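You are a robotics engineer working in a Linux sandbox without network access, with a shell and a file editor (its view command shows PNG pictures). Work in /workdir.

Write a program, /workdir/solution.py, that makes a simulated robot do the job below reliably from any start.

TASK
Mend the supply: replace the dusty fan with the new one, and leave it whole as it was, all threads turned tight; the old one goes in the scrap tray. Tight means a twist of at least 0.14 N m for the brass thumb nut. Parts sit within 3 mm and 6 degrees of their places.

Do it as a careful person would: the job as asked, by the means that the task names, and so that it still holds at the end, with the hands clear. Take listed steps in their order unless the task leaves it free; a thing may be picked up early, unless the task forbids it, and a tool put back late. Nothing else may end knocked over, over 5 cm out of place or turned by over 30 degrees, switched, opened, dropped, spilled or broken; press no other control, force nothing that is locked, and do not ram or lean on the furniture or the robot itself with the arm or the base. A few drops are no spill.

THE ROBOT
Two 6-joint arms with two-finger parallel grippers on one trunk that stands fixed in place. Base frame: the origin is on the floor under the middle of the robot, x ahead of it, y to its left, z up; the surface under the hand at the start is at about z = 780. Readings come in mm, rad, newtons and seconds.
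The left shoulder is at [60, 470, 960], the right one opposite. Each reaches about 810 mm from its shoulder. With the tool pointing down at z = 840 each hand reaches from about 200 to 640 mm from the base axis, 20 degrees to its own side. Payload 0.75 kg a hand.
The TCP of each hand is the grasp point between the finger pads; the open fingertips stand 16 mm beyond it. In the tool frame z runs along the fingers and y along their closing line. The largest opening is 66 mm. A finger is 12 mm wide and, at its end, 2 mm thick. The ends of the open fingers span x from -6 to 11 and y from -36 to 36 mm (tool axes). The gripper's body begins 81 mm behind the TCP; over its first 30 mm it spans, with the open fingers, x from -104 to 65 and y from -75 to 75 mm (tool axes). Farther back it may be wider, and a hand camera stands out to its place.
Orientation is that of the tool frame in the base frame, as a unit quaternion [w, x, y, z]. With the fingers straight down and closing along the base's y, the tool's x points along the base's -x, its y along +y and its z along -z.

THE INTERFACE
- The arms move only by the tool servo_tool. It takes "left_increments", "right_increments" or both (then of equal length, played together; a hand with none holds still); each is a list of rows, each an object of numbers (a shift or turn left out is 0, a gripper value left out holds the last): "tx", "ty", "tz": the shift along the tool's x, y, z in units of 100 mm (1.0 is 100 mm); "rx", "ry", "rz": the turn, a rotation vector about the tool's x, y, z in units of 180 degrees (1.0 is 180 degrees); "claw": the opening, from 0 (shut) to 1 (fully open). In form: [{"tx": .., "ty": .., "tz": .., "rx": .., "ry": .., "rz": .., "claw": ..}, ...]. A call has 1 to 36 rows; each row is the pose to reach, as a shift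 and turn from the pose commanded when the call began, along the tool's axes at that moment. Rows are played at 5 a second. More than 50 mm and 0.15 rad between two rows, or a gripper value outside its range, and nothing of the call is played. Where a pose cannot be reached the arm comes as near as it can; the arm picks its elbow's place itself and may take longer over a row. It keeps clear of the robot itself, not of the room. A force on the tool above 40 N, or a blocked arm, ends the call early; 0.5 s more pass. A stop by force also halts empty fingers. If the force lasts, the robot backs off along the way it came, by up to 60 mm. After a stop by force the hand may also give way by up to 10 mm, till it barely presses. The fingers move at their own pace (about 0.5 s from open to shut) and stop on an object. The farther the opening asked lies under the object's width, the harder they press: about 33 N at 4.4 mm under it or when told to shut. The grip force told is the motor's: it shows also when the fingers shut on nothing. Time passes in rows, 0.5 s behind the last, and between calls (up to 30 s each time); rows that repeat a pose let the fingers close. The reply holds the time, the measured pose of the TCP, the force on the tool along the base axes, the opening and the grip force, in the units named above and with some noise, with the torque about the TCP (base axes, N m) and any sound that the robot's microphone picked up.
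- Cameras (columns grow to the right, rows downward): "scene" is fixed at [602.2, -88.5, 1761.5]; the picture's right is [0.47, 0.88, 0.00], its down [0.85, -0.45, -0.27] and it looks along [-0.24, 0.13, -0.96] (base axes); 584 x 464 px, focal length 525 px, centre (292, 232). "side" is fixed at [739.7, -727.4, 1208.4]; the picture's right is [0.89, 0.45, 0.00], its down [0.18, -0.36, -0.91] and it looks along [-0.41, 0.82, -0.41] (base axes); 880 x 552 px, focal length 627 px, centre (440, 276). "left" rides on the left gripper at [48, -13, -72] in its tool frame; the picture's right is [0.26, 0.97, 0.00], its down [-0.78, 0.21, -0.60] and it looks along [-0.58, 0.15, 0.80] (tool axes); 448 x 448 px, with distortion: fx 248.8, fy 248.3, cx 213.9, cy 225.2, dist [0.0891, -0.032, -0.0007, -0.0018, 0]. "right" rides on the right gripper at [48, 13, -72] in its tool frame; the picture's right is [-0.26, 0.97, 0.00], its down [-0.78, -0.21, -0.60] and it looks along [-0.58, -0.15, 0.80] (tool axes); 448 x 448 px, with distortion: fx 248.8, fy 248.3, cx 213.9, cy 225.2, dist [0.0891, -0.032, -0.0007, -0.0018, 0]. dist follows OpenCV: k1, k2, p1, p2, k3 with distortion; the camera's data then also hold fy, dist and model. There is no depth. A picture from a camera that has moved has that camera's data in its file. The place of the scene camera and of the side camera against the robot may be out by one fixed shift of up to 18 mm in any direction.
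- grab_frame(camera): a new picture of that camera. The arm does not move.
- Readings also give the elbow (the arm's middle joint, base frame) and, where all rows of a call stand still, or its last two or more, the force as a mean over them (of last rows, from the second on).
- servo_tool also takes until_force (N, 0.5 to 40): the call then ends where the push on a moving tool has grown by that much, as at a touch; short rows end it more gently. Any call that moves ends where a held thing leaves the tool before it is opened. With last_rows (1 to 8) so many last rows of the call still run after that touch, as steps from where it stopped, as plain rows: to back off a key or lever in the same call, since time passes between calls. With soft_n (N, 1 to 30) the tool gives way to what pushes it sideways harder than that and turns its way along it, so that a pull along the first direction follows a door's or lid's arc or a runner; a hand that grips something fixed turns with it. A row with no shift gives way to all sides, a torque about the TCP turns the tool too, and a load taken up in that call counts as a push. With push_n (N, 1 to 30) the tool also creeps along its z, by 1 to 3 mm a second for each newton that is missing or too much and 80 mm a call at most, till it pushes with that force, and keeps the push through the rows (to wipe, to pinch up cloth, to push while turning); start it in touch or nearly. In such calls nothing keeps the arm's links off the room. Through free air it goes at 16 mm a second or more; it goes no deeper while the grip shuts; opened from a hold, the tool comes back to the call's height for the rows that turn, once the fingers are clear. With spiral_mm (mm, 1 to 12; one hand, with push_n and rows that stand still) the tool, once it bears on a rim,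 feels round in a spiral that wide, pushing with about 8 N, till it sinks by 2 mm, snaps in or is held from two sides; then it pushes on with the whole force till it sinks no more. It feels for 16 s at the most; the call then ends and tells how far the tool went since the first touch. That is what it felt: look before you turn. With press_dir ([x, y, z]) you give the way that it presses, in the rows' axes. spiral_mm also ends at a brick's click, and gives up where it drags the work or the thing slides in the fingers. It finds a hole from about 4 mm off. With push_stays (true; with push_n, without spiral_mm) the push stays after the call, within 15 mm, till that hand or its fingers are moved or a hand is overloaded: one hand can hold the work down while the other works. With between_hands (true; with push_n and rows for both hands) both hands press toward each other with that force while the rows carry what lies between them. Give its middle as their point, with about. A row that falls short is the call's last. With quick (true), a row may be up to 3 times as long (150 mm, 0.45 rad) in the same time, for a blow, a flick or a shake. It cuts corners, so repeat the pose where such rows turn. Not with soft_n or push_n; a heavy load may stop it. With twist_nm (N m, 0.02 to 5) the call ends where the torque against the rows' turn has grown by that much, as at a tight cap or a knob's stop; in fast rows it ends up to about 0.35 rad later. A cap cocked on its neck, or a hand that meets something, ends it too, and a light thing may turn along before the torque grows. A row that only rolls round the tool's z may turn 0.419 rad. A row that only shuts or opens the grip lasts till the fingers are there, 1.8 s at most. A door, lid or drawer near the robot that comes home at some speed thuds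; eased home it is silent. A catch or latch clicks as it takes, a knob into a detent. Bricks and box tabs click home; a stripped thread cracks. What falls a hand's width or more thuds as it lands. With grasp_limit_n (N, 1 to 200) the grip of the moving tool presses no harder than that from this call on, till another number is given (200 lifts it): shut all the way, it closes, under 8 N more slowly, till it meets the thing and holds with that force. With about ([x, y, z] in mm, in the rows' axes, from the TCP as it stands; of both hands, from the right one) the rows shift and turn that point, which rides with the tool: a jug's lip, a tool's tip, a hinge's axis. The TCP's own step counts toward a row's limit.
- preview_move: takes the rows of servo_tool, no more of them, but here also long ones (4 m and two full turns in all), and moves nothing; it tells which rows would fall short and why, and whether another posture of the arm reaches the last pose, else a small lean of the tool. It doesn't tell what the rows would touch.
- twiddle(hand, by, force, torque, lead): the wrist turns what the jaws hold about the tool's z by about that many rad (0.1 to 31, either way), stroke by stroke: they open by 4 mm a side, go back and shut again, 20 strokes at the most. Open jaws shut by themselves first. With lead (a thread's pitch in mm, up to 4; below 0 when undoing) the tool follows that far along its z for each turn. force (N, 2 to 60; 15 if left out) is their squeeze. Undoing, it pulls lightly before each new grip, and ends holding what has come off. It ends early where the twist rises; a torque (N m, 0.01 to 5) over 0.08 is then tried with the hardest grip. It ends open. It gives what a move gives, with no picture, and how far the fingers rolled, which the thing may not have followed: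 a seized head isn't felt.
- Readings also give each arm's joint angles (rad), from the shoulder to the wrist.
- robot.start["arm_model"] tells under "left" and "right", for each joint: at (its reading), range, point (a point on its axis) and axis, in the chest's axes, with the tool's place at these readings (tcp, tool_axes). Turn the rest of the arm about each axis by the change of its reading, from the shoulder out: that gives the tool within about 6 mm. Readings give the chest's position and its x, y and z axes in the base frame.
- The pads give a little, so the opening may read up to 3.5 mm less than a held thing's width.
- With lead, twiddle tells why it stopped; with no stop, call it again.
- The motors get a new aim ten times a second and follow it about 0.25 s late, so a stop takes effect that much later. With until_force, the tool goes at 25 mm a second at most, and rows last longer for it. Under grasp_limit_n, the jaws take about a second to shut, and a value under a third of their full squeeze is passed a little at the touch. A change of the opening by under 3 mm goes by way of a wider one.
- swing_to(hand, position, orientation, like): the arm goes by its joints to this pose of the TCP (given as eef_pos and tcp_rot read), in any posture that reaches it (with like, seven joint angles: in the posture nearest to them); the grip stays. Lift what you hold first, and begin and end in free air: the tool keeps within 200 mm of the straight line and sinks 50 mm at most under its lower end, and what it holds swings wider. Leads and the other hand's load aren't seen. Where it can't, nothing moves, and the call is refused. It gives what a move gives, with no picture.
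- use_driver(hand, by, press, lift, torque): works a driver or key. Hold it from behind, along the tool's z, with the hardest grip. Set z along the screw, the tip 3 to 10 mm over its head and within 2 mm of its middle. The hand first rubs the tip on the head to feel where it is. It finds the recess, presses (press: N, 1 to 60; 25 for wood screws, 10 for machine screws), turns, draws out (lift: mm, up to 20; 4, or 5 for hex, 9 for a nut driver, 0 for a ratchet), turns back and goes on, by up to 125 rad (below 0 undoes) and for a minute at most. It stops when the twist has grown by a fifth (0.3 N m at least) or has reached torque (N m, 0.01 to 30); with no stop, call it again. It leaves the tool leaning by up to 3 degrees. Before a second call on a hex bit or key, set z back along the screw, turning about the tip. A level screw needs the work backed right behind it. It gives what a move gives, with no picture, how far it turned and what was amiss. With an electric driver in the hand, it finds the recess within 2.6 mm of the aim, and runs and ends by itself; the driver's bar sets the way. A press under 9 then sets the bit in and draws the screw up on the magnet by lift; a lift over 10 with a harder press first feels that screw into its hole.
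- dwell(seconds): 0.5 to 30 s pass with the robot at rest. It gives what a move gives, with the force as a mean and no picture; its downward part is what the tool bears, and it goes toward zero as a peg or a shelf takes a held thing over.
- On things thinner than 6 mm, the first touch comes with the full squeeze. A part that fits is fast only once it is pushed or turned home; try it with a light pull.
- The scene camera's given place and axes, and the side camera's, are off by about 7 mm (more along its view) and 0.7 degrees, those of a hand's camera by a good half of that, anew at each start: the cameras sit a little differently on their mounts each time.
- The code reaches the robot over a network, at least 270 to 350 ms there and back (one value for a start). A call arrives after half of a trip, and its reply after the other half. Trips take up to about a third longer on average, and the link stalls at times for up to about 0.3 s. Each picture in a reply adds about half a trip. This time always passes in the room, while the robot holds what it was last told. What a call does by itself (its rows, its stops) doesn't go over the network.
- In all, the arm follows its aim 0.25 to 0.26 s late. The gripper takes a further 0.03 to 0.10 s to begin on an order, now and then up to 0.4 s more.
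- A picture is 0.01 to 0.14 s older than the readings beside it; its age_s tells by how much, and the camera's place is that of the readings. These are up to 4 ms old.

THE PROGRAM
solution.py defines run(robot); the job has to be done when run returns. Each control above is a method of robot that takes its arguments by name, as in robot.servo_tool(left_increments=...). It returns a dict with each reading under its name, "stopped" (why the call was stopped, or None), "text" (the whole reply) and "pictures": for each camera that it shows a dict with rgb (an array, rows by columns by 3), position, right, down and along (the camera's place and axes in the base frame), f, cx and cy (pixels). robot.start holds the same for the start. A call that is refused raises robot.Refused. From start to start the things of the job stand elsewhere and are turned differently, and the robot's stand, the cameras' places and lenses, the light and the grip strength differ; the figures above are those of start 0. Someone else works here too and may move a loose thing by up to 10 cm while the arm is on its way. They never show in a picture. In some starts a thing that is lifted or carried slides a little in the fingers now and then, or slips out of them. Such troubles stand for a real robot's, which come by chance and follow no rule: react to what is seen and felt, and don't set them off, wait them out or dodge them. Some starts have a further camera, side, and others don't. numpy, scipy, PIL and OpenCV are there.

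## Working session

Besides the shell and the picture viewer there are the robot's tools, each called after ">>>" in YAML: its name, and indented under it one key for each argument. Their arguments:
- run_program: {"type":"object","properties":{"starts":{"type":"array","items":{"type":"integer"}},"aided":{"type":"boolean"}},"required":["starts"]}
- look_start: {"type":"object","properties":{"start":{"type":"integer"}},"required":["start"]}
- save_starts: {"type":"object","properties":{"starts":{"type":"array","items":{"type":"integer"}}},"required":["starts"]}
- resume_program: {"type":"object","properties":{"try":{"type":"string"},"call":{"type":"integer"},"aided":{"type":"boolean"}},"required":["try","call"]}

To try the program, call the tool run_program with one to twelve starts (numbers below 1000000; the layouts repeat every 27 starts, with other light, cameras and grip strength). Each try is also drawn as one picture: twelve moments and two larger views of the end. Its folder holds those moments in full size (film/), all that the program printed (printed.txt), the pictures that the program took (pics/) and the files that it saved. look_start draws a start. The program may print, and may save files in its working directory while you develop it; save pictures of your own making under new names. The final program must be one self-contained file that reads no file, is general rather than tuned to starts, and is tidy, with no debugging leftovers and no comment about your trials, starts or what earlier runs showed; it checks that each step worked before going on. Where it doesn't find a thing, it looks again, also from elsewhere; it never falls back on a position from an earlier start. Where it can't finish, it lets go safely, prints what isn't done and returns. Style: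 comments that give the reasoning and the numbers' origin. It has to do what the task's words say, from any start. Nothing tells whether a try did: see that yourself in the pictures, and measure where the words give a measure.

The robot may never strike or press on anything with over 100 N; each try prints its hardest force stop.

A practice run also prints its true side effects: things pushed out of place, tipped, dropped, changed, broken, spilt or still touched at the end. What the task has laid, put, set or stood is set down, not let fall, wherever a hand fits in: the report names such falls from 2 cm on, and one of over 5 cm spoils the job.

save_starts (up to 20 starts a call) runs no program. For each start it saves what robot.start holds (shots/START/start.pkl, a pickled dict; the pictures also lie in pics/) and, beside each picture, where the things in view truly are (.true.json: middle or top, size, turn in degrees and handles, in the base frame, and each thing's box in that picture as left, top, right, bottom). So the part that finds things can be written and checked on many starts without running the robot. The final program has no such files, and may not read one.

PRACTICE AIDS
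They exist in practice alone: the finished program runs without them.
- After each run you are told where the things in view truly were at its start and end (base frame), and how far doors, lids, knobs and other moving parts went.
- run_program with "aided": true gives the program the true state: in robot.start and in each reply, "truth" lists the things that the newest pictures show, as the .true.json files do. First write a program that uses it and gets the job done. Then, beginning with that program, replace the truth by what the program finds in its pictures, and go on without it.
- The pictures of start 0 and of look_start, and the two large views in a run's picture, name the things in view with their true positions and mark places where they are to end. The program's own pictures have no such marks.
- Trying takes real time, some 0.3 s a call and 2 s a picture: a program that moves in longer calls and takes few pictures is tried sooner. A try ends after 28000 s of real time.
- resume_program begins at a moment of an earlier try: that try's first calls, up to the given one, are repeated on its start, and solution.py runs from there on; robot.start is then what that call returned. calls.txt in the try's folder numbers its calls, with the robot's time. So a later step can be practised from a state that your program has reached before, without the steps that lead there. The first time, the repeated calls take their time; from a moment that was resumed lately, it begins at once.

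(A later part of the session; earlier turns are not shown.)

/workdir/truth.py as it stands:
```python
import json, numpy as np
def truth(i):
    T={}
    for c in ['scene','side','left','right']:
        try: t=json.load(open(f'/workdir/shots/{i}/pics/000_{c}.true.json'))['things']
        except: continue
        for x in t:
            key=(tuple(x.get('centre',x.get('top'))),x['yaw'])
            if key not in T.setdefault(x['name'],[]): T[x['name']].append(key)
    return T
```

```bash
cd /workdir && cat src/f_lid.py src/g_scene.py src/h_bench.py
```

```text
# ---------------------------------------------------------------------------------------------
# The supply in a hand camera's picture
# ---------------------------------------------------------------------------------------------

def slot_pattern(view, T, hidden):
    """How well the picture's light and dark match the eight slots (a correlation), if they show.

    The edges alone fit nearly as well one slot further on; the plain lid at both ends tells."""
    x, y = np.meshgrid(np.arange(-72, -8, 3), np.arange(-24, 25, 8))
    pixels = view.project(apply(T, np.stack([x, y, 0 * x], -1))).reshape(-1, 2)
    light = ((x % 6 != 0) | (x < -66) | (x > -24)).ravel()
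    seen = view.inside(pixels) & (view.sample(pixels, hidden.astype(np.float32)) < 0.01)
    if min(np.sum(seen & light), np.sum(seen & ~light)) < 4:
        return None
    return float(np.corrcoef(view.sample(pixels)[seen].sum(1) + 1e-6 * light[seen], light[seen])[0, 1])


class Supply:
    """The supply's lid and what is mounted on it at present."""

    def __init__(self, place):
        self.place = place          # the lid's middle in the base frame
        self.parts = [OLD_FAN, GUARD]
        self.nuts = {0: NUT_SEATED, 1: NUT_SEATED}      # for each stud that has one, its height over the lid

    @property
    def height(self):
        return sum(part.height for part in self.parts)

    def at(self, point, z, yaw=0.0):
        """The tool's pose, fingers down, over a point of the lid."""
        return self.place @ flat(point[0], point[1], z, yaw) @ DOWN

    def edges_in(self, view, T, in_front):
        """The edges that can be seen with the lid at T, and the mask of what hides the lid."""
        upright = [drum(stud, NUT_RADIUS + 1, 26, 46) if i in self.nuts else drum(stud, 3, self.height, STUD_HEIGHT)
                   for i, stud in enumerate(STUDS)]
        above = in_front + [apply(T, solid) for solid in upright]
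        if not self.parts:
            hidden = view.mask(above)
            return LID.joined(OPENING, shift(*SEAT), "top").visible(view, T, hidden), hidden
        hidden = view.mask(above + [apply(T, box(-1, 51, -26, 26, 0, self.height + 1))])
        seat = shift(SEAT[0], 0, self.height - self.parts[-1].height)
        top = self.parts[-1].edges_from(None).visible(view, T @ seat, view.mask(above))
        return LID.visible(view, T, hidden).joined(top, seat, "top"), hidden

    def refined(self, view, T, in_front, reaches):
        edges, hidden = self.edges_in(view, T, in_front)
        fit = fit_edges(view, edges, T, (20, 20, 20, 5, 5, 5), reaches=reaches)
        marks = [fit.share(*groups) for groups in (("slot",), ("outline", "screw", "slot end"), ("top",))
                 if np.isin(fit.edges.group, groups).sum() >= 15]
        pattern = slot_pattern(view, fit.T, hidden)
        marks += [] if pattern is None else [pattern]
        fit.score = float(np.mean(marks)) if len(marks) >= 2 and fit.count >= 60 else 0.0
        return fit

    def fit(self, view, guess, in_front, doubt):
        """The lid in the camera's frame; doubt (mm) is how far it may lie from the guess."""
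        best = self.refined(view, guess, in_front, (4, 3, 2, 1.5))
        for T in self.other_guesses(view, guess, in_front, doubt) if best.score < 0.8 else ():
            best = max(best, self.refined(view, T, in_front, (6, 4, 3, 2, 1.5)), key=lambda fit: fit.score)
            if best.score >= 0.8:
                break
        return self.refined(view, best.T, in_front, (2, 1.5))

    def other_guesses(self, view, guess, in_front, doubt):
        edges = self.edges_in(view, guess, in_front)[0]
        turns = np.radians(np.arange(-1, 1.1, 0.25 if doubt > 15 else 0.5) * (12 if doubt > 15 else 5))
        rises = np.arange(-1, 1.1, 0.25) * min(doubt, 20)
        poses = [guess @ shift(*SEAT) @ flat(0, 0, rise, turn) @ shift(*-SEAT) for turn in turns for rise in rises]
        lists = []
        for part, height in ((edges.group != "top", 0), (edges.group == "top", self.height)):
            if part.sum() > 30:
                chart = Chart(view, guess @ shift(0, 0, height), 100 + doubt, view.mask(in_front))
                lists.append(chart.search(edges.where(part), poses, doubt, 4))
        return [T for rank in zip(*lists) for T in rank]

# ---------------------------------------------------------------------------------------------
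# The overview from the scene camera: good to about 25 mm, enough to aim a hand camera
# ---------------------------------------------------------------------------------------------

CELL = 2.5
MAP_X, MAP_Y = np.meshgrid(np.arange(150, 850, CELL), np.arange(-600, 600, CELL))


def table_map(view, height):
    """The picture redrawn on the level plane at this height over the table; black where it ends."""
    pixels = view.project(apply(inv(view.given), np.stack([MAP_X, MAP_Y, 0 * MAP_X + TABLE_Z + height], -1)))
    return view.sample(pixels), view.inside(pixels)


def within(x, y, half_x, half_y):
    return (np.abs(x) < half_x) & (np.abs(y) < half_y)


def supply_pattern(x, y):
    """In blue light the grey lid is bright, its slots less so, the wood dim and the fan dark."""
    return np.select([within(x - SEAT[0], y, 26, 26), within(x + 45, y, 22, 28), within(x, y, *LID_HALF)],
                     [0.25, 0.75, 1.0], 0.45)


def fan_pattern(x, y):
    return within(x, y, HALF, HALF) * np.where(np.hypot(x, y) > 21, 1.0, 0.5)


def tray_pattern(x, y):
    return within(x, y, *TRAY_HALF) * 1.0


def best_match(image, pattern, half, period, least):
    """Where a pattern shows most strongly with a correlation of at least this much, or None."""
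    count = int(half / CELL)
    x, y = np.meshgrid(*[np.arange(-count, count + 1) * CELL] * 2)
    best = (0, None)
    for yaw in np.radians(np.arange(0, period, 4)):
        c, s = np.cos(yaw), np.sin(yaw)
        template = cv2.GaussianBlur(pattern(c * x + s * y, c * y - s * x).astype(np.float32), (0, 0), 0.7)
        likeness = cv2.matchTemplate(image, template, cv2.TM_CCOEFF_NORMED)
        strength = cv2.matchTemplate(image, template, cv2.TM_CCOEFF) * (likeness > least) * likeness ** 4
        row, column = np.array(np.unravel_index(strength.argmax(), strength.shape)) + count
        if strength.max() > best[0]:
            best = (strength.max(), flat(MAP_X[row, column], MAP_Y[row, column], TABLE_Z, yaw))
    return best[1]


def shades(rgb):
    """Colours without their brightness, so that shadows do not count."""
    return rgb / (rgb.sum(-1, keepdims=True) + 0.05)


def supply_in_scene(view):
    place = best_match(table_map(view, LID_HEIGHT)[0][..., 2].copy(), supply_pattern, 90, 360, 0.55)
    return None if place is None else place @ shift(0, 0, LID_HEIGHT)


def new_fan_in_scene(view):
    shade = shades(table_map(view, FAN_HEIGHT)[0])
    return best_match(shade[..., 2] - shade[..., 0], fan_pattern, 40, 90, 0.6)


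def tray_in_scene(view):
    shade = shades(table_map(view, 20)[0])
    return best_match(shade[..., 0] - shade[..., 1], tray_pattern, 90, 180, 0.6)


def bare_table(view):
    """For each cell of the map, the distance (mm) to anything that is not bare table.

    The floor has nearly the wood's colour, but not its grain."""
    rgb, seen = table_map(view, 0)
    light = np.log(rgb.sum(2) + 0.05)
    grain = np.abs(cv2.GaussianBlur(light, (0, 0), 0.7) - cv2.GaussianBlur(light, (0, 0), 2))
    grain = cv2.medianBlur(np.clip(grain * 2000, 0, 255).astype(np.uint8), 11)
    shade = cv2.GaussianBlur(shades(rgb), (0, 0), 1.5)
    middle = seen & within(MAP_X - 500, MAP_Y, 130, 280)
    brown = seen & (np.linalg.norm(shade - np.median(shade[middle], 0), axis=2) < 0.06)
    wood = (brown & (grain > 0.4 * np.median(grain[middle & brown]))).astype(np.uint8)
    wood = cv2.morphologyEx(cv2.medianBlur(wood, 7), cv2.MORPH_OPEN, np.ones((19, 19)))
    top = cv2.fillConvexPoly(np.zeros_like(wood), cv2.convexHull(cv2.findNonZero(wood)), 1)
    bare = cv2.medianBlur(top * brown, 5)
    return cv2.distanceTransform(np.pad(bare, 1), cv2.DIST_L2, 5)[1:-1, 1:-1] * CELL

# ---------------------------------------------------------------------------------------------
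# What lies where, and how a part can be taken from one place to another
# ---------------------------------------------------------------------------------------------

PADS = np.array([1.0, 0.0, 10.0])
QUARTERS = np.arange(4) * np.pi / 2
ACROSS = QUARTERS[1::2]     # the jaws close along the lid's length


def grasp(kind, yaw, lean=0.0):
    """The tool's pose in a part's frame.  Leaning about the closing line keeps the pads flat on it."""
    return flat(0, 0, kind.pads, yaw) @ DOWN @ pose(rot((0, np.radians(lean), 0))) @ shift(*-PADS)


def lattice(xs, ys, zs):
    return np.stack(np.meshgrid(xs, ys, zs), -1).reshape(-1, 3).astype(float)


def hand_points(side, gap):
    """Points on the gripper's body and camera and, if a gap is given, on the fingers."""
    rail = lattice(np.linspace(-30, 30, 5), np.linspace(-75, 75, 9), [-74, -111])
    housing = lattice(np.linspace(-104, -45, 4), [-25, 0, 25], [-86, -111])
    points = [rail, housing, apply(nominal_mount(side), lattice([-12, 12], [-12, 12], [2, -20]))]
    for solid in finger_solids(gap) if gap else ():
        points += [solid[:8:2] + t * (solid[8::2] - solid[:8:2]) for t in np.linspace(0, 1.2, 7)]
    return np.vstack(points)


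def roll_at(arm, T):
    """The angle of the arm's last joint with the tool at T."""
    q = arm.chain.inverse(arm.as_read(arm.leaned(T)), arm.chain.facing(T))
    return np.inf if q is None else wrap(q[5])


Route = collections.namedtuple("Route", "arm grasp goal cost")


class Part:
    def __init__(self, kind, place=None):
        self.kind = kind
        self.place = place      # where it was last seen lying; None while it is mounted or held


class Bench:
    def __init__(self, supply, tray, new_fan, bare):
        self.supply, self.tray, self.new_fan = Supply(supply), Part(TRAY, tray), Part(NEW_FAN, new_fan)
        self.old_fan, self.guard, self.nuts = Part(OLD_FAN), Part(GUARD), [Part(NUT), Part(NUT)]
        self.bare = bare
        self.offset = np.zeros(3)       # from the scene camera's places to the hand camera's

    def loose(self, but=()):
        return [part for part in [self.tray, self.new_fan, self.old_fan, self.guard] + self.nuts
                if part.place is not None and part not in but]

    def in_tray(self, part):
        if part.place is None:
            return False
        x, y, z = (inv(self.tray.place) @ part.place)[:3, 3]
        return within(x, y, *(TRAY.half - 20)) and z < 15

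    def room(self, points, but=()):
        """The least distance from some points to the things on the table."""
        lid, nuts = self.supply.place, self.supply.nuts
        boxes = [(lid, LID_HALF, 0), (lid @ shift(*SEAT), HALF, self.supply.height)]
        boxes += [(lid @ shift(*stud), *((NUT_RADIUS, 45) if i in nuts else (4, STUD_HEIGHT)))
                  for i, stud in enumerate(STUDS)]
        boxes += [(part.place, part.kind.half, part.kind.height) for part in self.loose(but)]
        least = np.inf
        for place, half, top in boxes:
            local = apply(inv(place), points)
            outside = np.maximum(np.column_stack([np.abs(local[:, :2]) - half, local[:, 2] - top]), 0)
            least = np.minimum(least, np.linalg.norm(outside, axis=1))
        return least

    def clearance(self, arm, T, part, on_table=True):
        """The room (mm) round the hand at T; 0 if it cannot stand there or cannot rise from there."""
        if (min(arm.chain.slack(arm.as_read(shift(0, 0, z) @ T)) for z in (0, 30)) < LEAST_SLACK + 6
                or abs(roll_at(arm, T)) > MOST_ROLL - 0.2):
            return 0
        body = apply(T, hand_points(arm.side, None))
        points = apply(T, hand_points(arm.side, part.kind.opening)) if on_table else body
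        return min(body[:, 2].min() - TABLE_Z - 6, self.room(points, [part]).min())

    def takes(self, part, place, arms, most_lean, quarters=QUARTERS):
        """The ways to take a part that lies at this place; a degree of lean costs 1."""
        for arm, lean, yaw in itertools.product(arms, np.arange(-most_lean, most_lean + 1, 4), quarters):
            G = grasp(part.kind, yaw, lean)
            room = self.clearance(arm, place @ G, part)
            if room > 3:
                roll, slack = roll_at(arm, place @ G), arm.chain.slack(arm.as_read(place @ G))
                yield Route(arm, G, None, abs(lean) + (abs(roll) + abs(roll - arm.joints[5])) / 2
                            + 3 * max(14 - room, 0) + 0.5 * max(32 - slack, 0))

    def cheapest(self, part, takes, goals, costs, on_table=True, accept=lambda goal: True):
        """Of the ways to take a part and the goals for it, the pair that costs least; or None."""
        order, options = np.argsort(costs), []
        for arm, G, _, cost in takes:
            wrists = goals[order, :3, :3] @ arm.chain.wrist(G) + goals[order, :3, 3] + (0, 0, 30)
            near = np.linalg.norm(wrists - arm.chain.shoulder, axis=1) < arm.chain.span - 2 * LEAST_SLACK
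            options += [Route(arm, G, goals[i], cost + costs[i]) for i in order[near][:200]]
        for route in sorted(options, key=lambda route: route.cost)[:1500]:
            if self.clearance(route.arm, route.goal @ route.grasp, part, on_table) > 9 and accept(route.goal):
                return route
        return None

    def onto_table(self, part, source, takes, taker, quarters=QUARTERS):
        """A route to a free place where the arm called taker can take the part again, or else as
        far towards that arm as may be."""
        free = self.bare[::4, ::4] > part.kind.half[0] + 20
        points = np.column_stack([MAP_X[::4, ::4][free], MAP_Y[::4, ::4][free], np.full(free.sum(), TABLE_Z)])
        points += self.offset
        room = np.minimum(self.room(points, [part]), self.bare[::4, ::4][free] + 10) - part.kind.half[0]
        points, room = points[room > 28], room[room > 28]
        wrists = points + (0, 0, taker.chain.hand_length + 60)
        slack = taker.chain.span - np.linalg.norm(wrists - taker.chain.shoulder, axis=1)
        costs = (0.7 * np.maximum(45 - slack, 0) + 20 * (slack < 20) + 0.5 * np.maximum(slack - 250, 0)
                 + 0.3 * np.maximum(55 - room, 0) + 0.03 * np.linalg.norm(points - source[:3, 3], axis=1))
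        if part not in (self.old_fan, self.new_fan):
            # Nuts and guard keep out of the fans' way: the strip that both arms reach, and the
            # room for a leaning hand.
            costs += 0.1 * np.maximum(130 - np.abs(points[:, 1]), 0)
            for other in self.loose([self.guard] + self.nuts):
                costs += 0.1 * np.maximum(170 - np.linalg.norm(points - other.place[:3, 3], axis=1), 0)
        turns = np.radians([0, 45, -45, 90, -90, 135, -135, 180])
        goals = np.repeat([[flat(0, 0, 0, yaw_of(source) + turn) for turn in turns]], len(points), 0)
        goals[..., :3, 3] = points[:, None]
        costs = costs[:, None] + np.abs(turns)

        def accept(goal):
            far = taker.chain.slack(goal @ shift(0, 0, 60) @ DOWN) < 20
            return any(take.cost < (45 if far else 5) for take in self.takes(part, goal, [taker], 32 * far, quarters))
        arguments = (part, list(takes), goals.reshape(-1, 4, 4), costs.ravel())
        return self.cheapest(*arguments, accept=accept) or self.cheapest(*arguments)

    def into_tray(self, takes):
        """A route for the old fan; it lies square in the tray's middle if that can be reached."""
        places = list(itertools.product([0, 10, -10], [0, 6, -6], np.radians(np.arange(0, 360, 22.5))))
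        goals = np.array([self.tray.place @ flat(x, y, TRAY_FLOOR, turn) for x, y, turn in places])
        costs = np.array([0.6 * np.hypot(x, y) + 3 * abs(wrap(turn, np.pi / 2)) for x, y, turn in places])
        return self.cheapest(self.old_fan, takes, goals, costs, on_table=False)

    def onto_supply(self, part, takes, point):
        """A route on to the studs, or None.  A nut can go on in any turn, the others in one only."""
        goal = self.supply.place @ shift(point[0], point[1], STUD_HEIGHT)
        routes = [take._replace(goal=goal) for take in takes if part.kind.round
                  or (take.arm.chain.slack(take.arm.as_read(goal @ take.grasp)) > 0
                      and abs(roll_at(take.arm, goal @ take.grasp)) < MOST_ROLL - 0.2)]
        return min(routes, key=lambda route: route.cost, default=None)
```

```bash
cd /workdir && cat src/i_hands.py
```

```text
# ---------------------------------------------------------------------------------------------
# Finding things, taking them and setting them down
# ---------------------------------------------------------------------------------------------

TRAVEL = TABLE_Z + 140      # a carried part then passes 25 mm over the nuts


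def backed_off(T, distance):
    return T @ shift(0, 0, -distance)


class Hands:
    def __init__(self, robot):
        self.robot, latest = robot, dict(robot.start)
        self.arms = [Arm(robot, side, latest) for side in ("left", "right")]
        self.bench = self.supply = None
        self.label = None       # the old fan's print, as it lay on the supply

    # --- moving about

    @staticmethod
    def rest_pose(arm):
        return flat(320, 0.95 * arm.chain.shoulder[1], 1010, 0) @ DOWN

    @staticmethod
    def rise(arm):
        if arm.tool[2, 3] < TRAVEL - 8:
            arm.raise_by(TRAVEL - arm.tool[2, 3], step=15)

    def park(self, arm):
        if norm(difference(self.rest_pose(arm), arm.tool)[:2]) > 40:
            self.rise(arm)
            arm.move(self.rest_pose(arm))

    def travel(self, arm, goal, gap=None):
        """Up, across and down to a pose, with the other arm out of the way."""
        self.park(self.arms[arm is self.arms[0]])
        self.rise(arm)
        arm.move(shift(0, 0, max(TRAVEL - goal[2, 3], 0)) @ goal, gap)
        if goal[2, 3] < TRAVEL - 3:
            arm.move(goal, step=18)

    @staticmethod
    def align(arm, look, goal, side, height, turn=3.0, tries=10):
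        """Looks and corrects till the tool, or the part in it, is at goal() within these mm and
        degrees.  The bounds widen with each try, up to twice as much."""
        for attempt in range(tries + 1):
            look()
            carried = arm.hold if arm.held else np.eye(4)
            target = arm.leaned(goal() @ inv(carried))
            d = difference(target @ carried, arm.tool @ carried)
            miss = max(norm(d[:2]) / side, abs(d[2]) / height, np.degrees(abs(d[5])) / turn)
            if norm(d[:3]) > 7 or np.degrees(norm(d[3:5])) > 2.5 + 0.5 * attempt:
                arm.move(target, step=8)
            elif miss < 1 + (attempt / tries) ** 2:
                return
            else:
                arm.correct(0.85 * d, 0.7 * height)
        raise Trouble(f"the {arm.side} hand does not settle in its place")

    # --- looking

    def scene(self):
        for arm in self.arms:
            self.park(arm)
        return View(self.robot.grab_frame(camera="scene")["pictures"]["scene"])

    def see_supply(self, arm, doubt=8):
        """Takes the supply's place from a new picture, and gives that picture."""
        for doubt in (doubt, 2 * doubt + 20):
            view = arm.picture()
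            fit = self.supply.fit(view, inv(arm.camera) @ self.supply.place, arm.in_front(), doubt)
            if fit.score >= 0.7:
                self.supply.place = arm.sees(fit.T @ shift(*SEAT), TABLE_Z + LID_HEIGHT) @ shift(*-SEAT)
                return view
        raise Trouble("the supply is not to be seen")

    def visit_supply(self, arm, gap=None):
        """Looks at the supply from above: from one side, from the other, and after a new overview."""
        for attempt in range(4):
            views = sorted((self.supply.at((12, 0), 92 + 10 * attempt, yaw) for yaw in ACROSS),
                           key=lambda T: abs(roll_at(arm, T)))
            self.travel(arm, views[attempt % 2], gap)
            try:
                return self.see_supply(arm, 45)
            except Trouble:
                place = supply_in_scene(self.scene()) if attempt == 1 else None
                self.supply.place = self.supply.place if place is None else shift(*self.bench.offset) @ place
        raise Trouble("the supply is not to be found")

    def fit_part(self, arm, view, part, place, doubt, turn=15):
        """A part near this place, in the camera's frame; None if the picture does not show it."""
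        sigma = (30, 30, 2.5, 0.3, 0.3, 0.01) if part.kind.round else (30, 30, 6, 2, 2, 10)
        others = [other.place[:3, 3] for other in self.bench.loose([part, self.bench.tray])]
        for fit in part.kind.fits(view, inv(arm.camera) @ place, view.mask(arm.in_front()), doubt, sigma, turn):
            seen = arm.camera @ fit.T
            if (fit.score >= 0.72 and abs(seen[2, 3] - place[2, 3]) < 16 and tilt_of(seen) < 9
                    and (part.kind is TRAY or all(norm(seen[:3, 3] - other) > 18 for other in others))):
                return fit.T @ self.right_way_round(view, fit.T) if part.kind is NEW_FAN else fit.T
        return None

    def right_way_round(self, view, T):
        """The quarter turn that makes the new fan's label read as the old one's did.  The seat has
        contacts on one side, so the fan has to go on that way round."""
        turns = [flat(0, 0, 0, yaw) for yaw in QUARTERS]
        likeness = [np.sum(self.label * label_print(view, T @ turn)) for turn in turns]
        second, best = np.sort(likeness)[-2:]
        return turns[np.argmax(likeness)] if best > second + 0.1 else np.eye(4)

    def see_part(self, arm, part, doubts=(8, 30)):
        """Takes a lying part's place from a new picture."""
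        view = arm.picture()
        for doubt in doubts:
            T = self.fit_part(arm, view, part, part.place, doubt, 15 if doubt < 60 else 180 / max(part.kind.symmetry, 1))
            if T is not None:
                part.place = arm.sees(T, part.place[2, 3])
                return view
        raise Trouble(f"the {part.kind.name} is not to be seen")

    def find(self, arm, part, hover):
        """Looks for a part from a pose over its last place, and then from elsewhere."""
        self.travel(arm, hover, None if arm.held else FULL_GAP)
        try:
            return self.see_part(arm, part, (45, 125))
        except Trouble:
            pass
        finder = {NEW_FAN: new_fan_in_scene, TRAY: tray_in_scene}.get(part.kind)
        place = finder(self.scene()) if finder else None
        if place is not None:
            part.place = shift(*self.bench.offset) @ place
        middle = part.place
        for far, bearing in [(0, 0)] + [(far, yaw) for far in (70, 150) for yaw in QUARTERS]:
            near = flat(*middle[:3, 3], bearing) @ shift(far, 0, 0)
            part.place = flat(*near[:3, 3], yaw_of(middle))
            looker = arm if arm.held else max(self.arms, key=lambda a: a.chain.slack(near @ DOWN) + 60 * (a is arm))
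            above = flat(*near[:2, 3], TRAVEL + 25, bearing) @ DOWN
            if looker.chain.slack(above) > -130:
                self.travel(looker, above, None if looker.held else FULL_GAP)
                try:
                    return self.see_part(looker, part, (100,))
                except Trouble:
                    pass
        part.place = middle
        raise Trouble(f"the {part.kind.name} is not to be found")

    @staticmethod
    def see_held(arm, view):
        """Measures how the part sits in the jaws.  The pads leave it free to slide along them and
        to pivot about their closing line."""
        kind = arm.held.kind
        sigma = (3, 0.5, 1.5, 0.7, 3, 0.01) if kind.round else (3, 3, 3, 3, 3, 2)
        for fit in kind.fits(view, arm.mount @ arm.hold, view.mask(arm.fingers()), 10, sigma, 4):
            if fit.score >= 0.65:
                arm.hold = inv(arm.mount) @ fit.T
                return

    # --- carrying

    def fetch(self, part, plan):
        """Takes a lying part by the route that plan() gives once the part has been seen."""
        route = plan()
        for attempt in range(3):
            arm = route.arm if route else max(self.arms, key=lambda a: a.chain.slack(part.place @ DOWN))
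            G = route.grasp if route else grasp(part.kind, 0)
            self.find(arm, part, backed_off(part.place @ G, 115))
            route = plan()
            if route and route.arm is arm:
                break
        if not route:
            raise Trouble(f"no hand can get at the {part.kind.name}")
        arm, G = route.arm, route.grasp
        self.travel(arm, backed_off(part.place @ G, 65), FULL_GAP)
        self.see_part(arm, part, (20, 125))
        route = plan()
        if not route or route.arm is not arm:
            raise Trouble(f"the {part.kind.name} lies otherwise than it seemed")
        G = route.grasp
        if norm(difference(backed_off(part.place @ G, 65), arm.tool) / [20, 20, 20, 0.3, 0.3, 0.3]) > 1:
            self.travel(arm, backed_off(part.place @ G, 65))
            self.see_part(arm, part)
        self.close_in(arm, part, lambda: part.place, G, lambda: self.see_part(arm, part))
        arm.raise_by(45, step=8)
        part.place = None
        return route

    def close_in(self, arm, part, place, G, look):
        """Lowers the open jaws round a part in two stages, and grips it."""
        for distance, step in ((28, 12), (4, 7)):
            arm.move(backed_off(place() @ G, distance), part.kind.opening, step)
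            look() if distance > 10 else None
        self.align(arm, look, lambda: place() @ G, 1.2 if part.kind.round else 1.8, 1.5)
        arm.grip(part, place())

    def set_down(self, arm, goal, gap):
        """Lowers the held part on to a level place till it is borne, and lets go of it."""
        part = arm.held
        self.travel(arm, shift(0, 0, 45) @ goal @ inv(arm.hold))
        self.see_held(arm, arm.picture())
        arm.move(shift(0, 0, 14) @ goal @ inv(arm.hold), step=7, free=False)
        borne = arm.touch_down(35)
        lying = arm.tool @ arm.hold
        if not borne or lying[2, 3] > goal[2, 3] + 12:
            raise Trouble(f"the place for the {part.kind.name} is not as it seemed")
        arm.error[2] += goal[2, 3] - lying[2, 3]
        part.place = flat(*lying[:2, 3], goal[2, 3], yaw_of(lying))
        arm.let_go(gap)
        arm.raise_by(40, step=10)
        self.see_part(arm, part)

    def lay_aside(self, arm, taker, quarters=QUARTERS):
        part = arm.held
        route = self.bench.onto_table(part, arm.tool @ arm.hold, [Route(arm, inv(arm.hold), None, 0)], taker, quarters)
        if route is None:
            raise Trouble(f"there is no free place for the {part.kind.name}")
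        self.set_down(arm, route.goal, part.kind.opening)
```

```bash
cd /workdir && cat src/j_job.py src/z_run.py
```

```text
# ---------------------------------------------------------------------------------------------
# The job
# ---------------------------------------------------------------------------------------------

STROKE = 2.8            # a stroke rolls the wrist from minus to plus this, of its 3.05 rad
PITCH = 0.7             # of the M4 studs
STROKE_RISE = PITCH * STROKE / np.pi
NUT_GRIP = 19.5         # the TCP over a nut's underside
LIGHT_GRIP = 17.0
TIGHT = 0.22


class Job(Hands):
    def __init__(self, robot):
        super().__init__(robot)
        self.worker = None      # the arm that works at the supply
        self.home = None        # where the supply stood at first
        self.tight = set()

    # --- getting ready

    def survey(self):
        for arm in self.arms:
            arm.calibrate(View(self.robot.start["pictures"][arm.side]))
            self.rise(arm)
            arm.swing(self.rest_pose(arm))
        view = self.scene()
        places = [finder(view) for finder in (supply_in_scene, tray_in_scene, new_fan_in_scene)]
        if any(place is None for place in places):
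            raise Trouble("the supply, the tray and the new fan are not all to be seen")
        self.bench = Bench(*places, bare_table(view))
        self.supply = self.bench.supply
        self.worker = max(self.arms, key=lambda arm: min(self.slack_at(arm, stud) for stud in (0, 1)))
        self.visit_supply(self.worker, FULL_GAP)
        self.bench.offset[:2] = (self.supply.place - places[0])[:2, 3]
        for part in self.bench.loose():
            part.place = shift(*self.bench.offset) @ part.place
        self.home = self.supply.place

    def slack_at(self, arm, stud):
        return arm.chain.slack(arm.as_read(self.supply.at(STUDS[stud], 58)))

    def studs(self):
        """The stud that is farther from the worker, and the nearer one."""
        return sorted((0, 1), key=lambda stud: self.slack_at(self.worker, stud))

    def slide(self, way):
        """Slides the supply by its nearer nut.  The jaws close along the way, so that the supply
        cannot tip between them."""
        arm, stud = self.worker, self.studs()[1]
        grips = [flat(*self.over_stud(stud, 58)[:3, 3], np.arctan2(way[1], way[0]) + turn) @ DOWN for turn in ACROSS]
        self.round_nut(stud, min((roll_at(arm, T) for T in grips), key=abs) * arm.roll_sign)
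        arm.set_gap(0)
        arm.move(shift(*way) @ arm.tool, step=3, free=False)
        arm.let_go(NUT.opening)
        self.supply.place = shift(*way) @ self.supply.place
        self.see_supply(arm, 30)
        self.centre_on_nut(stud)

    def draw_near(self):
        """Brings the supply so near that the hand can stand upright over both nuts."""
        for _ in range(4):
            far, near = self.studs()
            short = LEAST_SLACK + 6 - self.slack_at(self.worker, far)
            if short > 0 and near in self.supply.nuts:
                way = (self.worker.chain.shoulder - apply(self.supply.place, STUDS[far])) * [1, 1, 0]
                self.slide(unit(way) * min(short + 8, 40))

    def push_back(self):
        """The supply has to end within 50 mm of where it stood."""
        for _ in range(4):
            way = (self.home - self.supply.place)[:3, 3]
            if norm(way) > 30:
                self.slide(unit(way) * min(norm(way) - 12, 40))

    # --- nuts

    def over_stud(self, stud, z):
        """The tool upright over a stud, turned as it is now."""
        return self.worker.in_line(self.supply.at(STUDS[stud], z)) @ DOWN

    def grip_height(self, stud):
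        return min(self.supply.nuts[stud], NUT_FREE) + NUT_GRIP

    def centre_on_nut(self, stud):
        arm = self.worker
        self.align(arm, lambda: self.see_supply(arm), lambda: self.over_stud(stud, self.grip_height(stud)), 1.3, 2.0)

    def round_nut(self, stud, roll):
        """Brings the open jaws down round a nut on its stud, with the wrist at this roll."""
        arm = self.worker
        self.travel(arm, self.over_stud(stud, 90))
        arm.roll_to(roll, arm.resting, NUT.opening)
        self.see_supply(arm, 20)
        arm.move(self.over_stud(stud, self.grip_height(stud) + 24), step=10)
        self.see_supply(arm)
        arm.move(self.over_stud(stud, self.grip_height(stud) + 2), step=7)
        self.centre_on_nut(stud)

    def new_grip(self, stud, roll):
        """Opens the jaws round a nut and turns them back for the next stroke."""
        self.worker.roll_to(roll, self.worker.resting, NUT.opening)
        self.centre_on_nut(stud)

    def nut_height(self, stud):
        """How high a nut stands over the lid by a new picture; None if it is not on this stud."""
        arm = self.worker
        view = self.see_supply(arm)
        guess = self.supply.place @ shift(*STUDS[stud][:2], min(self.supply.nuts.get(stud, NUT_FREE), NUT_FREE))
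        T = self.fit_part(arm, view, Part(NUT), guess, 4)
        seen = None if T is None else (inv(self.supply.place) @ arm.camera @ T)[:3, 3] - STUDS[stud]
        return seen[2] if T is not None and norm(seen[:2]) < 2.5 else None

    def take_off_nut(self, stud):
        arm, nuts = self.worker, self.supply.nuts
        self.draw_near()
        self.round_nut(stud, STROKE)
        for _ in range(12):
            # Only breaking the nut loose and lifting it need the hard grip.
            seated, free = nuts[stud] == NUT_SEATED, nuts[stud] + STROKE_RISE > NUT_FREE + 0.2
            arm.roll_to(-STROKE, arm.resting, 0 if seated or free else LIGHT_GRIP)
            nuts[stud] += STROKE_RISE
            if free and self.nut_comes_off(stud):
                return self.lay_aside(arm, arm)
            self.new_grip(stud, STROKE)
            self.nut_height(stud)
        raise Trouble("a nut does not come off")

    def nut_comes_off(self, stud):
        """Tries the nut with a light pull."""
        arm = self.worker
        nut = next(nut for nut in self.bench.nuts if nut.place is None)
        self.see_supply(arm)
        arm.grip(nut, self.supply.place @ shift(*STUDS[stud][:2], NUT_FREE))
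        start, height = arm.read, self.supply.nuts.pop(stud)
        arm.raise_by(10, step=2.5, free=False)
        if self.held_on_lid()[2, 3] > NUT_FREE + 3.5:
            return True
        self.supply.nuts[stud] = height
        arm.tap(arm.read[2, 3] - start[2, 3])
        arm.let_go(NUT.opening)
        return False

    def put_on_nut(self, stud):
        """Starts a nut on its stud and runs it down till it is a stroke or less from the guard."""
        arm, nuts = self.worker, self.supply.nuts
        self.draw_near()
        nut = min((nut for nut in self.bench.nuts if nut.place is not None),
                  key=lambda nut: norm(nut.place[:3, 3] - self.supply.place[:3, 3]))
        self.make_ready(nut, STUDS[stud], 0, QUARTERS)
        self.visit_supply(arm)
        self.travel(arm, self.over_stud(stud, 90))
        arm.roll_to(-STROKE, arm.resting, None)
        self.thread_on(STUDS[stud], lambda z: arm.in_line(self.supply.at(STUDS[stud], z)))
        arm.roll_to(STROKE, arm.bearing(0.002), None)
        arm.held, nuts[stud] = None, NUT_FREE - STROKE_RISE
        while nuts[stud] > NUT_SEATED + STROKE_RISE + 0.1:
            self.new_grip(stud, -STROKE)
            self.nut_height(stud)
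            arm.roll_to(STROKE, arm.bearing(), LIGHT_GRIP)
            nuts[stud] -= STROKE_RISE
        arm.let_go(NUT.opening)

    def tighten(self, stud):
        """Turns a nut till it meets the guard, backs off, and comes up to the torque slowly.

        That the twist rises at the same place twice shows that it is the nut's, not the wrist's."""
        arm = self.worker
        self.push_back() if self.tight else self.draw_near()
        self.round_nut(stud, -STROKE)
        for _ in range(10):
            if arm.twist(STROKE - arm.roll, 0.17, 0.12):
                self.new_grip(stud, 0.0)
                arm.roll_to(-0.9, arm.resting, 0)
                if arm.twist(1.75, 0.05, TIGHT) and arm.roll > -0.25:
                    break
            self.new_grip(stud, -STROKE)
        else:
            raise Trouble("a nut does not get tight")
        arm.let_go(NUT.opening)
        self.supply.nuts[stud] = NUT_SEATED
        self.nut_height(stud)
        self.tight.add(stud)

    # --- fans and guard

    def held_on_lid(self):
        """Looks, and gives the held part's pose in the lid's frame."""
        arm = self.worker
        self.see_held(arm, self.see_supply(arm))
        return inv(self.supply.place) @ arm.tool @ arm.hold

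    def seat(self, z):
        return self.supply.place @ shift(SEAT[0], SEAT[1], z)

    def take_off(self, part):
        """Lifts the topmost part off the studs."""
        arm, floor = self.worker, self.supply.height - part.kind.height
        self.visit_supply(arm, FULL_GAP)
        G = min((grasp(part.kind, yaw) for yaw in ACROSS), key=lambda G: abs(roll_at(arm, self.seat(floor) @ G)))
        self.close_in(arm, part, lambda: self.seat(floor), G, lambda: self.see_supply(arm))
        self.supply.parts.pop()
        view = arm.picture()
        self.see_held(arm, view)
        if part.kind is OLD_FAN and self.label is None:
            self.label = label_print(view, arm.mount @ arm.hold)
        for z in np.linspace(floor, STUD_HEIGHT + 8, 3 if part.kind is GUARD else 4)[1:]:
            arm.move(self.seat(z) @ inv(arm.hold), step=3, free=False)
            lifted = self.held_on_lid()[2, 3]
        if lifted < STUD_HEIGHT + 1:
            raise Trouble(f"the {part.kind.name} sticks on the studs")

    def take_off_guard(self):
        self.take_off(self.bench.guard)
        self.lay_aside(self.worker, self.worker, ACROSS)

    def scrap_old_fan(self):
        """Into the tray, by way of the table and with the other hand if need be."""
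        bench, fan = self.bench, self.bench.old_fan
        arm = self.worker
        if OLD_FAN in self.supply.parts:
            self.take_off(fan)
        for _ in range(5):
            taker = max(self.arms, key=lambda a: a.chain.slack(bench.tray.place @ DOWN))
            if fan.place is not None:
                def plan():
                    takes = list(bench.takes(fan, fan.place, self.arms, 40))
                    return bench.into_tray(takes) or bench.onto_table(fan, fan.place, takes, taker)
                arm = self.fetch(fan, plan).arm
            if self.drop_in_tray(arm):
                return
            self.lay_aside(arm, taker)
        raise Trouble("the old fan cannot be brought to the tray")

    def drop_in_tray(self, arm):
        """Lays the held fan in the tray; gives False if this grasp does not reach there."""
        for look in (True, True, False):
            route = self.bench.into_tray([Route(arm, inv(arm.hold), None, 0)])
            if route is None:
                return False
            if look:
                self.find(arm, self.bench.tray, shift(0, 0, 95) @ route.goal @ route.grasp)
        self.set_down(arm, route.goal, 59)
        return True

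    def make_ready(self, part, point, most_lean, quarters):
        """Gets a part into the worker's hand, upright; out of its reach, by way of the table."""
        bench, direct = self.bench, []

        def plan():
            direct[:] = [bench.onto_supply(part, bench.takes(part, part.place, [self.worker], most_lean, quarters), point)]
            return direct[0] or bench.onto_table(part, part.place, bench.takes(part, part.place, self.arms, 40),
                                                 self.worker, quarters)
        for _ in range(5):
            arm = self.fetch(part, plan).arm
            if direct[0]:
                return
            self.lay_aside(arm, self.worker, quarters)
        raise Trouble(f"the {part.kind.name} cannot be brought to the supply")

    def thread_on(self, point, place):
        """Gets the studs' tips into the held part; place(z) is its pose in line with them."""
        arm = self.worker
        holes = np.zeros((1, 3)) if arm.held.kind.round else STUDS - SEAT
        self.travel(arm, place(STUD_HEIGHT + 22) @ inv(arm.hold))
        self.held_on_lid()
        arm.move(place(STUD_HEIGHT + 6) @ inv(arm.hold), step=7)
        for offset in [(0, 0, 0)] * 2 + [(np.cos(a), np.sin(a), 0) for a in np.arange(6) * 2.1 * np.pi / 3]:
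            def goal():
                # The shoulder, which does the lowering, also draws the tool in a little.
                slope = arm.chain.forward(arm.joints)[1][:3, 1]
                over = max((arm.tool @ arm.hold - place(STUD_HEIGHT))[2, 3], 0)
                return shift(*(offset + over * slope / slope[2] * [1, 1, 0])) @ place(STUD_HEIGHT + 3)
            self.align(arm, self.held_on_lid, goal, 0.55, 1.6, 1.0, tries=14)
            for _ in range(2):
                arm.tap((arm.tool @ arm.hold - place(NUT_FREE))[2, 3])
                miss = apply(self.held_on_lid(), holes) - holes - point
                if miss[:, 2].max() < STUD_HEIGHT - 2:
                    break
            if miss[:, 2].max() < STUD_HEIGHT - 2 and np.linalg.norm(miss[:, :2], axis=1).max() < 1.8:
                return
            arm.tap(miss[:, 2].min() - STUD_HEIGHT - 4)
        raise Trouble(f"the {arm.held.kind.name} does not go on the studs")

    def mount(self, part):
        arm, floor = self.worker, self.supply.height
        self.make_ready(part, SEAT, 8, ACROSS)
        self.travel(arm, self.seat(75) @ inv(arm.hold))
        self.see_held(arm, self.see_supply(arm, 45))
        self.thread_on(SEAT, self.seat)
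        for z in np.linspace(NUT_FREE, floor + 4, 4 if part.kind is NEW_FAN else 2)[1:]:
            arm.move(self.seat(z) @ inv(arm.hold), step=3, free=False)
            self.held_on_lid()
        arm.touch_down(15)
        if self.held_on_lid()[2, 3] > floor + 3:
            raise Trouble(f"the {part.kind.name} jams on the studs")
        arm.let_go(FULL_GAP)
        self.supply.parts.append(part.kind)
        arm.raise_by(28, step=8)
        if not self.sits(part, floor, self.see_supply(arm)) and not self.sits(part, floor, self.visit_supply(arm)):
            self.take_off(part)
            raise Trouble(f"the {part.kind.name} does not sit in its place")

    def sits(self, part, floor, view):
        """Does the worker's picture show the part on the studs, at this height?"""
        T = self.fit_part(self.worker, view, part, self.seat(floor), 8)
        miss = None if T is None else small(inv(self.seat(floor)) @ self.worker.camera @ T)
        return T is not None and norm(miss[:2]) < 2 and abs(miss[2]) < 3 and np.degrees(norm(miss[3:])) < 5

    # --- the order of the steps, and what to do when one fails

    def to_do(self):
        """What is left to do, in its order: for each step its name, its method and what that takes."""
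        if self.home is None:
            return [("find the supply and mend it", self.survey)]
        bench, parts, nuts = self.bench, self.supply.parts, self.supply.nuts
        far, near = self.studs()
        old = OLD_FAN in parts
        steps = [(old and far in nuts, "take off the far nut", self.take_off_nut, far),
                 (old and near in nuts, "take off the near nut", self.take_off_nut, near),
                 (old and GUARD in parts, "take off the guard", self.take_off_guard),
                 (not bench.in_tray(bench.old_fan), "scrap the old fan", self.scrap_old_fan),
                 (NEW_FAN not in parts, "mount the new fan", self.mount, bench.new_fan),
                 (old or GUARD not in parts, "mount the guard", self.mount, bench.guard),
                 (old or near not in nuts, "put on the near nut", self.put_on_nut, near),
                 (old or far not in nuts, "put on the far nut", self.put_on_nut, far),
                 (far not in self.tight, "tighten the far nut", self.tighten, far),
                 (near not in self.tight, "tighten the near nut", self.tighten, near)]
        return [step[1:] for step in steps if step[0]]

    def clear_hands(self):
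        """After a failed step: both hands end empty and up, and every part's place is known."""
        for arm in self.arms:
            try:
                if arm.held:
                    arm.raise_by(max(TRAVEL - arm.tool[2, 3], 0), step=5, free=False)
                    self.lay_aside(arm, self.worker)
            except Slipped:
                self.after_slip(arm)
            if arm.gap < NUT.opening - 3:
                arm.let_go(NUT.opening)
            self.rise(arm)

    def after_slip(self, arm):
        """Finds where a part has come to lie that left the jaws."""
        part, last = arm.held, arm.tool @ arm.hold
        part.place = flat(*last[:2, 3], TABLE_Z, yaw_of(last))
        arm.let_go(FULL_GAP)
        self.find(arm, part, flat(*last[:2, 3], TRAVEL + 10, yaw_of(arm.in_line(last))) @ DOWN)

    def mend(self):
        failures = collections.Counter()
        while self.to_do() and max(failures.values(), default=0) < 5:
            name, step, *arguments = self.to_do()[0]
            try:
                self.clear_hands() if failures else None
                step(*arguments)
            except Trouble as trouble:
                print(f"Trouble at '{name}': {trouble}.")
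                failures[name] += 1
        for arm in self.arms:
            self.park(arm)
        left = [step[0] for step in self.to_do()]
        print("Not done: " + ", ".join(left) + "." if left else "The supply is mended.")


def run(robot):
    Job(robot).mend()
```

```bash
cd /workdir && cat dev.py exp/spy.py exp/full.py tr.sh; nproc; free -g
```

```text
import glob,pickle,cv2,numpy as np,mont
from truth import truth
np.set_printoptions(precision=2,suppress=True,linewidth=200)
def load(upto='y'):
    src=''.join(open(f).read() for f in sorted(glob.glob('/workdir/src/*.py')) if f.split('/')[-1][0]<=upto)
    g={}; exec(compile(src,'src','exec'),g); return g
globals().update({k:v for k,v in load().items() if not k.startswith('__')})
def start(i): return pickle.load(open(f'/workdir/shots/{i}/start.pkl','rb'))
def draw(view,fits,s=2,gamma=0.8,box=None):
    im=cv2.resize((255*view.rgb[:,:,::-1]**gamma).astype('u1'),None,fx=s,fy=s,interpolation=cv2.INTER_CUBIC)
    for f in fits:
        if f is None: continue
        for p,ok in zip(view.project(apply(f.T,f.edges.points)),f.agrees):
            cv2.circle(im,tuple((((p+.5)*s-.5)*16).round().astype(int)),14,(0,255,0) if ok else (0,0,255),-1,cv2.LINE_AA,4)
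    if box: im=im[box[1]*s:box[3]*s,box[0]*s:box[2]*s]
    return im
def deg(v): return np.r_[v[:3],np.degrees(v[3:])]
def rectify(view,T,x0,x1,y0,y1,s=8,z=0,gamma=1):
    X,Y=np.meshgrid(np.arange(x0,x1,1/s),np.arange(y1,y0,-1/s))
    q=view.project(apply(T,np.stack([X,Y,0*X+z],-1))).astype('f4')
    im=cv2.remap((255*view.rgb[:,:,::-1]**gamma).astype('u1'),q,None,cv2.INTER_CUBIC)
    st=5 if s>=10 else 10
    for x in range(-200,201,st):
        cv2.line(im,(int((x-x0)*s),0),(int((x-x0)*s),10),(0,255,0)); cv2.putText(im,str(x),(int((x-x0)*s),22),0,.4,(0,255,0))
        cv2.line(im,(0,int((y1-x)*s)),(10,int((y1-x)*s)),(0,255,0)); cv2.putText(im,str(x),(12,int((y1-x)*s)),0,.4,(0,255,0))
    return im
def log(run): return pickle.load(open(f'/workdir/runs/{run}/log.pkl','rb'))
def pic(L,n):
    l=[l for l in L if l['name']=='grab_frame' and l['n']>=n][0]
    return l,View(list(l['r']['pictures'].values())[0])
def show(run,ns,box=None,s=1,cols=3,gamma=0.8):
    L=log(run) if isinstance(run,str) else run; ims=[]
    for n in ns:
        l,v=pic(L,n); im=draw(v,[],s=s,gamma=gamma,box=box).copy(); cv2.putText(im,str(l['n']),(3,14),0,.5,(0,255,0)); ims.append(im)
    mont.mont(ims,'/workdir/v/m.png',cols,1)

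import json,os,functools
from PIL import Image
@functools.lru_cache(64)
def frames(run):
    """call number -> (log entry, png path)"""
    L=log(run); G=[l for l in L if l['name']=='grab_frame']
    files=sorted(f for f in glob.glob(f'/workdir/runs/{run}/pics/*.png') if not os.path.basename(f).startswith('000_'))
    assert len(files)==len(G),(len(files),len(G))
    return {l['n']:(l,f) for l,f in zip(G,files)}
def pic(run,n):
    F=frames(run); n=min(k for k in F if k>=n); l,f=F[n]
    p=dict(list(l['r']['pictures'].values())[0]); p['rgb']=np.array(Image.open(f).convert('RGB'))
    return l,View(p)
def show(items,box=None,s=1,cols=3,gamma=0.8):
    ims=[]
    for run,n in items:
        l,v=pic(run,n); im=draw(v,[],s=s,gamma=gamma,box=box).copy(); cv2.putText(im,f"{run[-7:]} {l['n']}",(3,14),0,.5,(0,255,0)); ims.append(im)
    mont.mont(ims,'/workdir/v/m.png',cols,1)
KINDS={k.name:k for k in (NUT,GUARD,OLD_FAN,NEW_FAN,TRAY)}
def refit(l,v):
    """the logged fits of a picture, as Fit objects for drawing"""
    out=[]
    for f in l.get('fits',[]):
        fingers=[apply(f['mount'],s) for s in finger_solids(f['gap'])]
        if f['kind']=='lid':
            S=Supply(np.eye(4)); S.parts=[KINDS[p] for p in f['parts']]; S.nuts=f['nuts']
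            front=fingers+([apply(f['mount']@f['hold'],KINDS[f['held']].solid(1.5))] if f['held'] else [])
            e=S.edges_in(v,f['T'],front)[0]
        else:
            k=KINDS[f['kind'].replace('held ','')]; e=k.edges_from(inv(f['T'])[:3,3]).visible(v,f['T'],v.mask(fingers))
        t,nrm,found=match_edges(v,e,f['T'],1.5)
        out.append(Fit(f['T'],e,found&(np.abs(np.sum((v.project(apply(f['T'],e.points))-t)*nrm,1))<0.8),None))
    return out
def showfits(items,box=None,s=2,cols=2,gamma=0.7):
    ims=[]
    for run,n in items:
        l,v=pic(run,n); im=draw(v,refit(l,v),s=s,gamma=gamma,box=box).copy(); cv2.putText(im,f"{run[-7:]} {l['n']}",(3,14),0,.5,(0,255,0)); ims.append(im)
    mont.mont(ims,'/workdir/v/m.png',cols,1)

import pickle,traceback,time,sys
np.set_printoptions(precision=2,suppress=True,linewidth=200)
def deg(v): return np.r_[v[:3],np.degrees(v[3:])]
LOG=[]; DEPTH=[0]; STATE={}
class Spy:
    def __init__(s,robot): s._r=robot; s.start=robot.start; s.Refused=robot.Refused; s.n=0; s.t=0; s.seen={}; STATE['robot']=s
    def __getattr__(s,name):
        def f(**kw):
            r=getattr(s._r,name)(**kw); s.n+=1; s.t=r.get('time_s',s.t)
            q=dict(r); q['pictures']={c:{k:v for k,v in p.items() if k!='rgb'} for c,p in (r.get('pictures') or {}).items()}
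            LOG.append(dict(n=s.n,name=name,kw=kw,r=q))
            e=extra(r)
            if name!='grab_frame' and (e or r.get('stopped')): say('!!',name,e)
            return r
        return f
TRACE=open('trace.txt','w')
def say(*a): r=STATE['robot']; print(f'{r.n:4d} {r.t:6.1f}','  '*DEPTH[0],*a,file=TRACE,flush=True)
def extra(r): return [l for l in r['text'].split('\n') if l and not any(l.startswith(k) for k in ('time_s','left_','right_','chest','left joints','right joints'))]
def tr(*names):
    for l in LOG[::-1]:
        if l['name']=='grab_frame': return [(t['name'][-5:],t.get('centre'),t['yaw'],t.get('tilt')) for t in l['r'].get('truth',[]) if any(n in t['name'] for n in names) and 'centre' in t]
def name_of(x):
    if isinstance(x,Arm): return x.side[0].upper()
    if isinstance(x,Part): return x.kind.name
    if isinstance(x,np.ndarray) and x.shape==(4,4): return str(x[:3,3].round(1))
    if isinstance(x,(int,float,np.floating)): return f'{x:.1f}'
    return ''
def trace(cls,name,after=None,enter=True):
    raw=cls.__dict__[name]; static=isinstance(raw,staticmethod); f=raw.__func__ if static else raw
    def g(*a,**k):
        if enter: say(name,*[name_of(x) for x in a]); DEPTH[0]+=1
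        try: out=f(*a,**k)
        except Trouble as e: say('xx',name,e); raise
        finally: DEPTH[0]-=enter
        if after: after(out,*a)
        return out
    setattr(cls,name,staticmethod(g) if static else g)
def keep(**k):
    for l in LOG[::-1]:
        if l['name']=='grab_frame': l.setdefault('fits',[]).append(k); return
def saw_supply(out,job,arm,*a):
    P=inv(job.supply.place)@arm.tool; f=STATE['lid']
    keep(kind='lid',T=f.T,mount=arm.mount,gap=arm.gap,parts=[p.name for p in job.supply.parts],nuts=set(job.supply.nuts),hold=arm.hold if arm.held else None,held=arm.held.kind.name if arm.held else None,score=f.score)
    say(f'lid {f.score:.2f} tcp',P[:3,3].round(1),f'tilt {tilt_of(P@DOWN):.1f} at',job.supply.place[:2,3].round(0),f'{np.degrees(yaw_of(job.supply.place)):.0f}','err',deg(arm.error)[2:5].round(1))
def saw_part(out,job,arm,part,*a):
    f=STATE['part']; keep(kind=part.kind.name,T=f.T,mount=arm.mount,gap=arm.gap,score=f.score)
    say(f'part {part.kind.name} {f.score:.2f} at',part.place[:3,3].round(1),f'{np.degrees(yaw_of(part.place)):.0f} tcp',(inv(part.place)@arm.tool)[:3,3].round(1),'err',deg(arm.error)[2:5].round(1),tr(part.kind.name))
def saw_held(out,arm,view):
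    f=STATE['part']; keep(kind='held '+arm.held.kind.name,T=f.T,mount=arm.mount,gap=arm.gap,score=f.score)
    say(f'held {f.score:.2f}',arm.hold[:3,3].round(1),'axis',np.degrees(arm.hold[:2,2]).round(1),'gap',arm.gap)
_fits=Kind.fits
def fits(*a,**k):
    for f in _fits(*a,**k): STATE['part']=f; yield f
Kind.fits=fits
_round=Hands.right_way_round
def rwr(self,view,T):
    say('label',np.array([np.sum(self.label*label_print(view,T@flat(0,0,0,y))) for y in QUARTERS])); return _round(self,view,T)
Hands.right_way_round=rwr
trace(Supply,'fit',lambda out,*a:STATE.update(lid=out),False)
trace(Hands,'see_supply',saw_supply,False); trace(Hands,'see_part',saw_part,False); trace(Hands,'see_held',saw_held,False)
trace(Hands,'align',lambda out,*a:say('aligned'),False)
trace(Job,'nut_height',lambda out,*a:say('nut height',None if out is None else round(out,2),a[0].supply.nuts,f"{STATE['part'].score:.2f}",tr('nut','supply')),False)
trace(Job,'sits',lambda out,job,part,floor,view:say('sits',out,f"{STATE['part'].score:.2f}",deg(small(inv(job.seat(floor))@job.worker.camera@STATE['part'].T))),False)
trace(Arm,'twist',lambda out,arm,*a:say('twist',a,out,f'roll {arm.roll:.2f} gap {arm.gap} M',arm.reading('ft_torque')),False)
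trace(Arm,'tap',lambda out,arm,down:say(f'tap {down:.1f} -> {out:.1f}'),False)
trace(Arm,'correct',lambda out,arm,d,*a:say('correct',deg(d/.85).round(1)),False)
trace(Arm,'move',lambda out,arm,goal,*a:say('move',arm.side[0],goal[:3,3].round(0),'miss',deg(difference(arm.tool,goal)).round(1),f'slack {arm.chain.slack(arm.read):.0f} lead',(arm.lead[:,1]*1000).round().astype(int)),False)
trace(Arm,'roll_to',lambda out,arm,*a:say(f'rolled {arm.roll:.2f} gap {arm.gap} M',arm.reading('ft_torque')),False)
trace(Arm,'grip',lambda out,arm,*a:say('gripped',arm.gap,arm.reading('grip_force'),arm.hold[:3,3].round(1)),False)
trace(Job,'held_on_lid',lambda P,*a:say('on lid',P[:3,3].round(2),'rot',np.degrees(rotvec(flat(0,0,0,0)@P)).round(1) if not a[0].worker.held.kind.round else np.degrees(P[:2,2]).round(1),tr(a[0].worker.held.kind.name)),False)
for n in ('fetch','find','set_down','lay_aside','visit_supply','close_in'): trace(Hands,n)
for n in Job.__dict__:
    if n in ('survey','draw_near','round_nut','take_off_nut','nut_comes_off','put_on_nut','screw_down','take_off','scrap_old_fan','drop_in_tray','make_ready','thread_on','mount','tighten','clear_hands','after_slip','slide'): trace(Job,n)
def spied(main):
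    def run(robot):
        try: main(Spy(robot))
        except Exception: traceback.print_exc(file=sys.stdout); traceback.print_exc(file=TRACE)
        finally:
            pickle.dump(LOG,open('log.pkl','wb')); say('END')
    return run
run=spied(lambda robot: Job(robot).mend())
#!/bin/bash
# tr.sh RUN_startK from to [grep -v pattern]
awk -v a=$2 -v b=$3 '$1>=a && $1<=b' runs/$1/trace.txt | sed -e 's/ \[(.*//' -e 's/  */ /g' -e 's/\[ /[/g' | grep -v "${4:-zzzz}" | cut -c1-150
2
               total        used        free      shared  buff/cache   available
Mem:               3           0           3           0           0           3
Swap:              0           0           0
```

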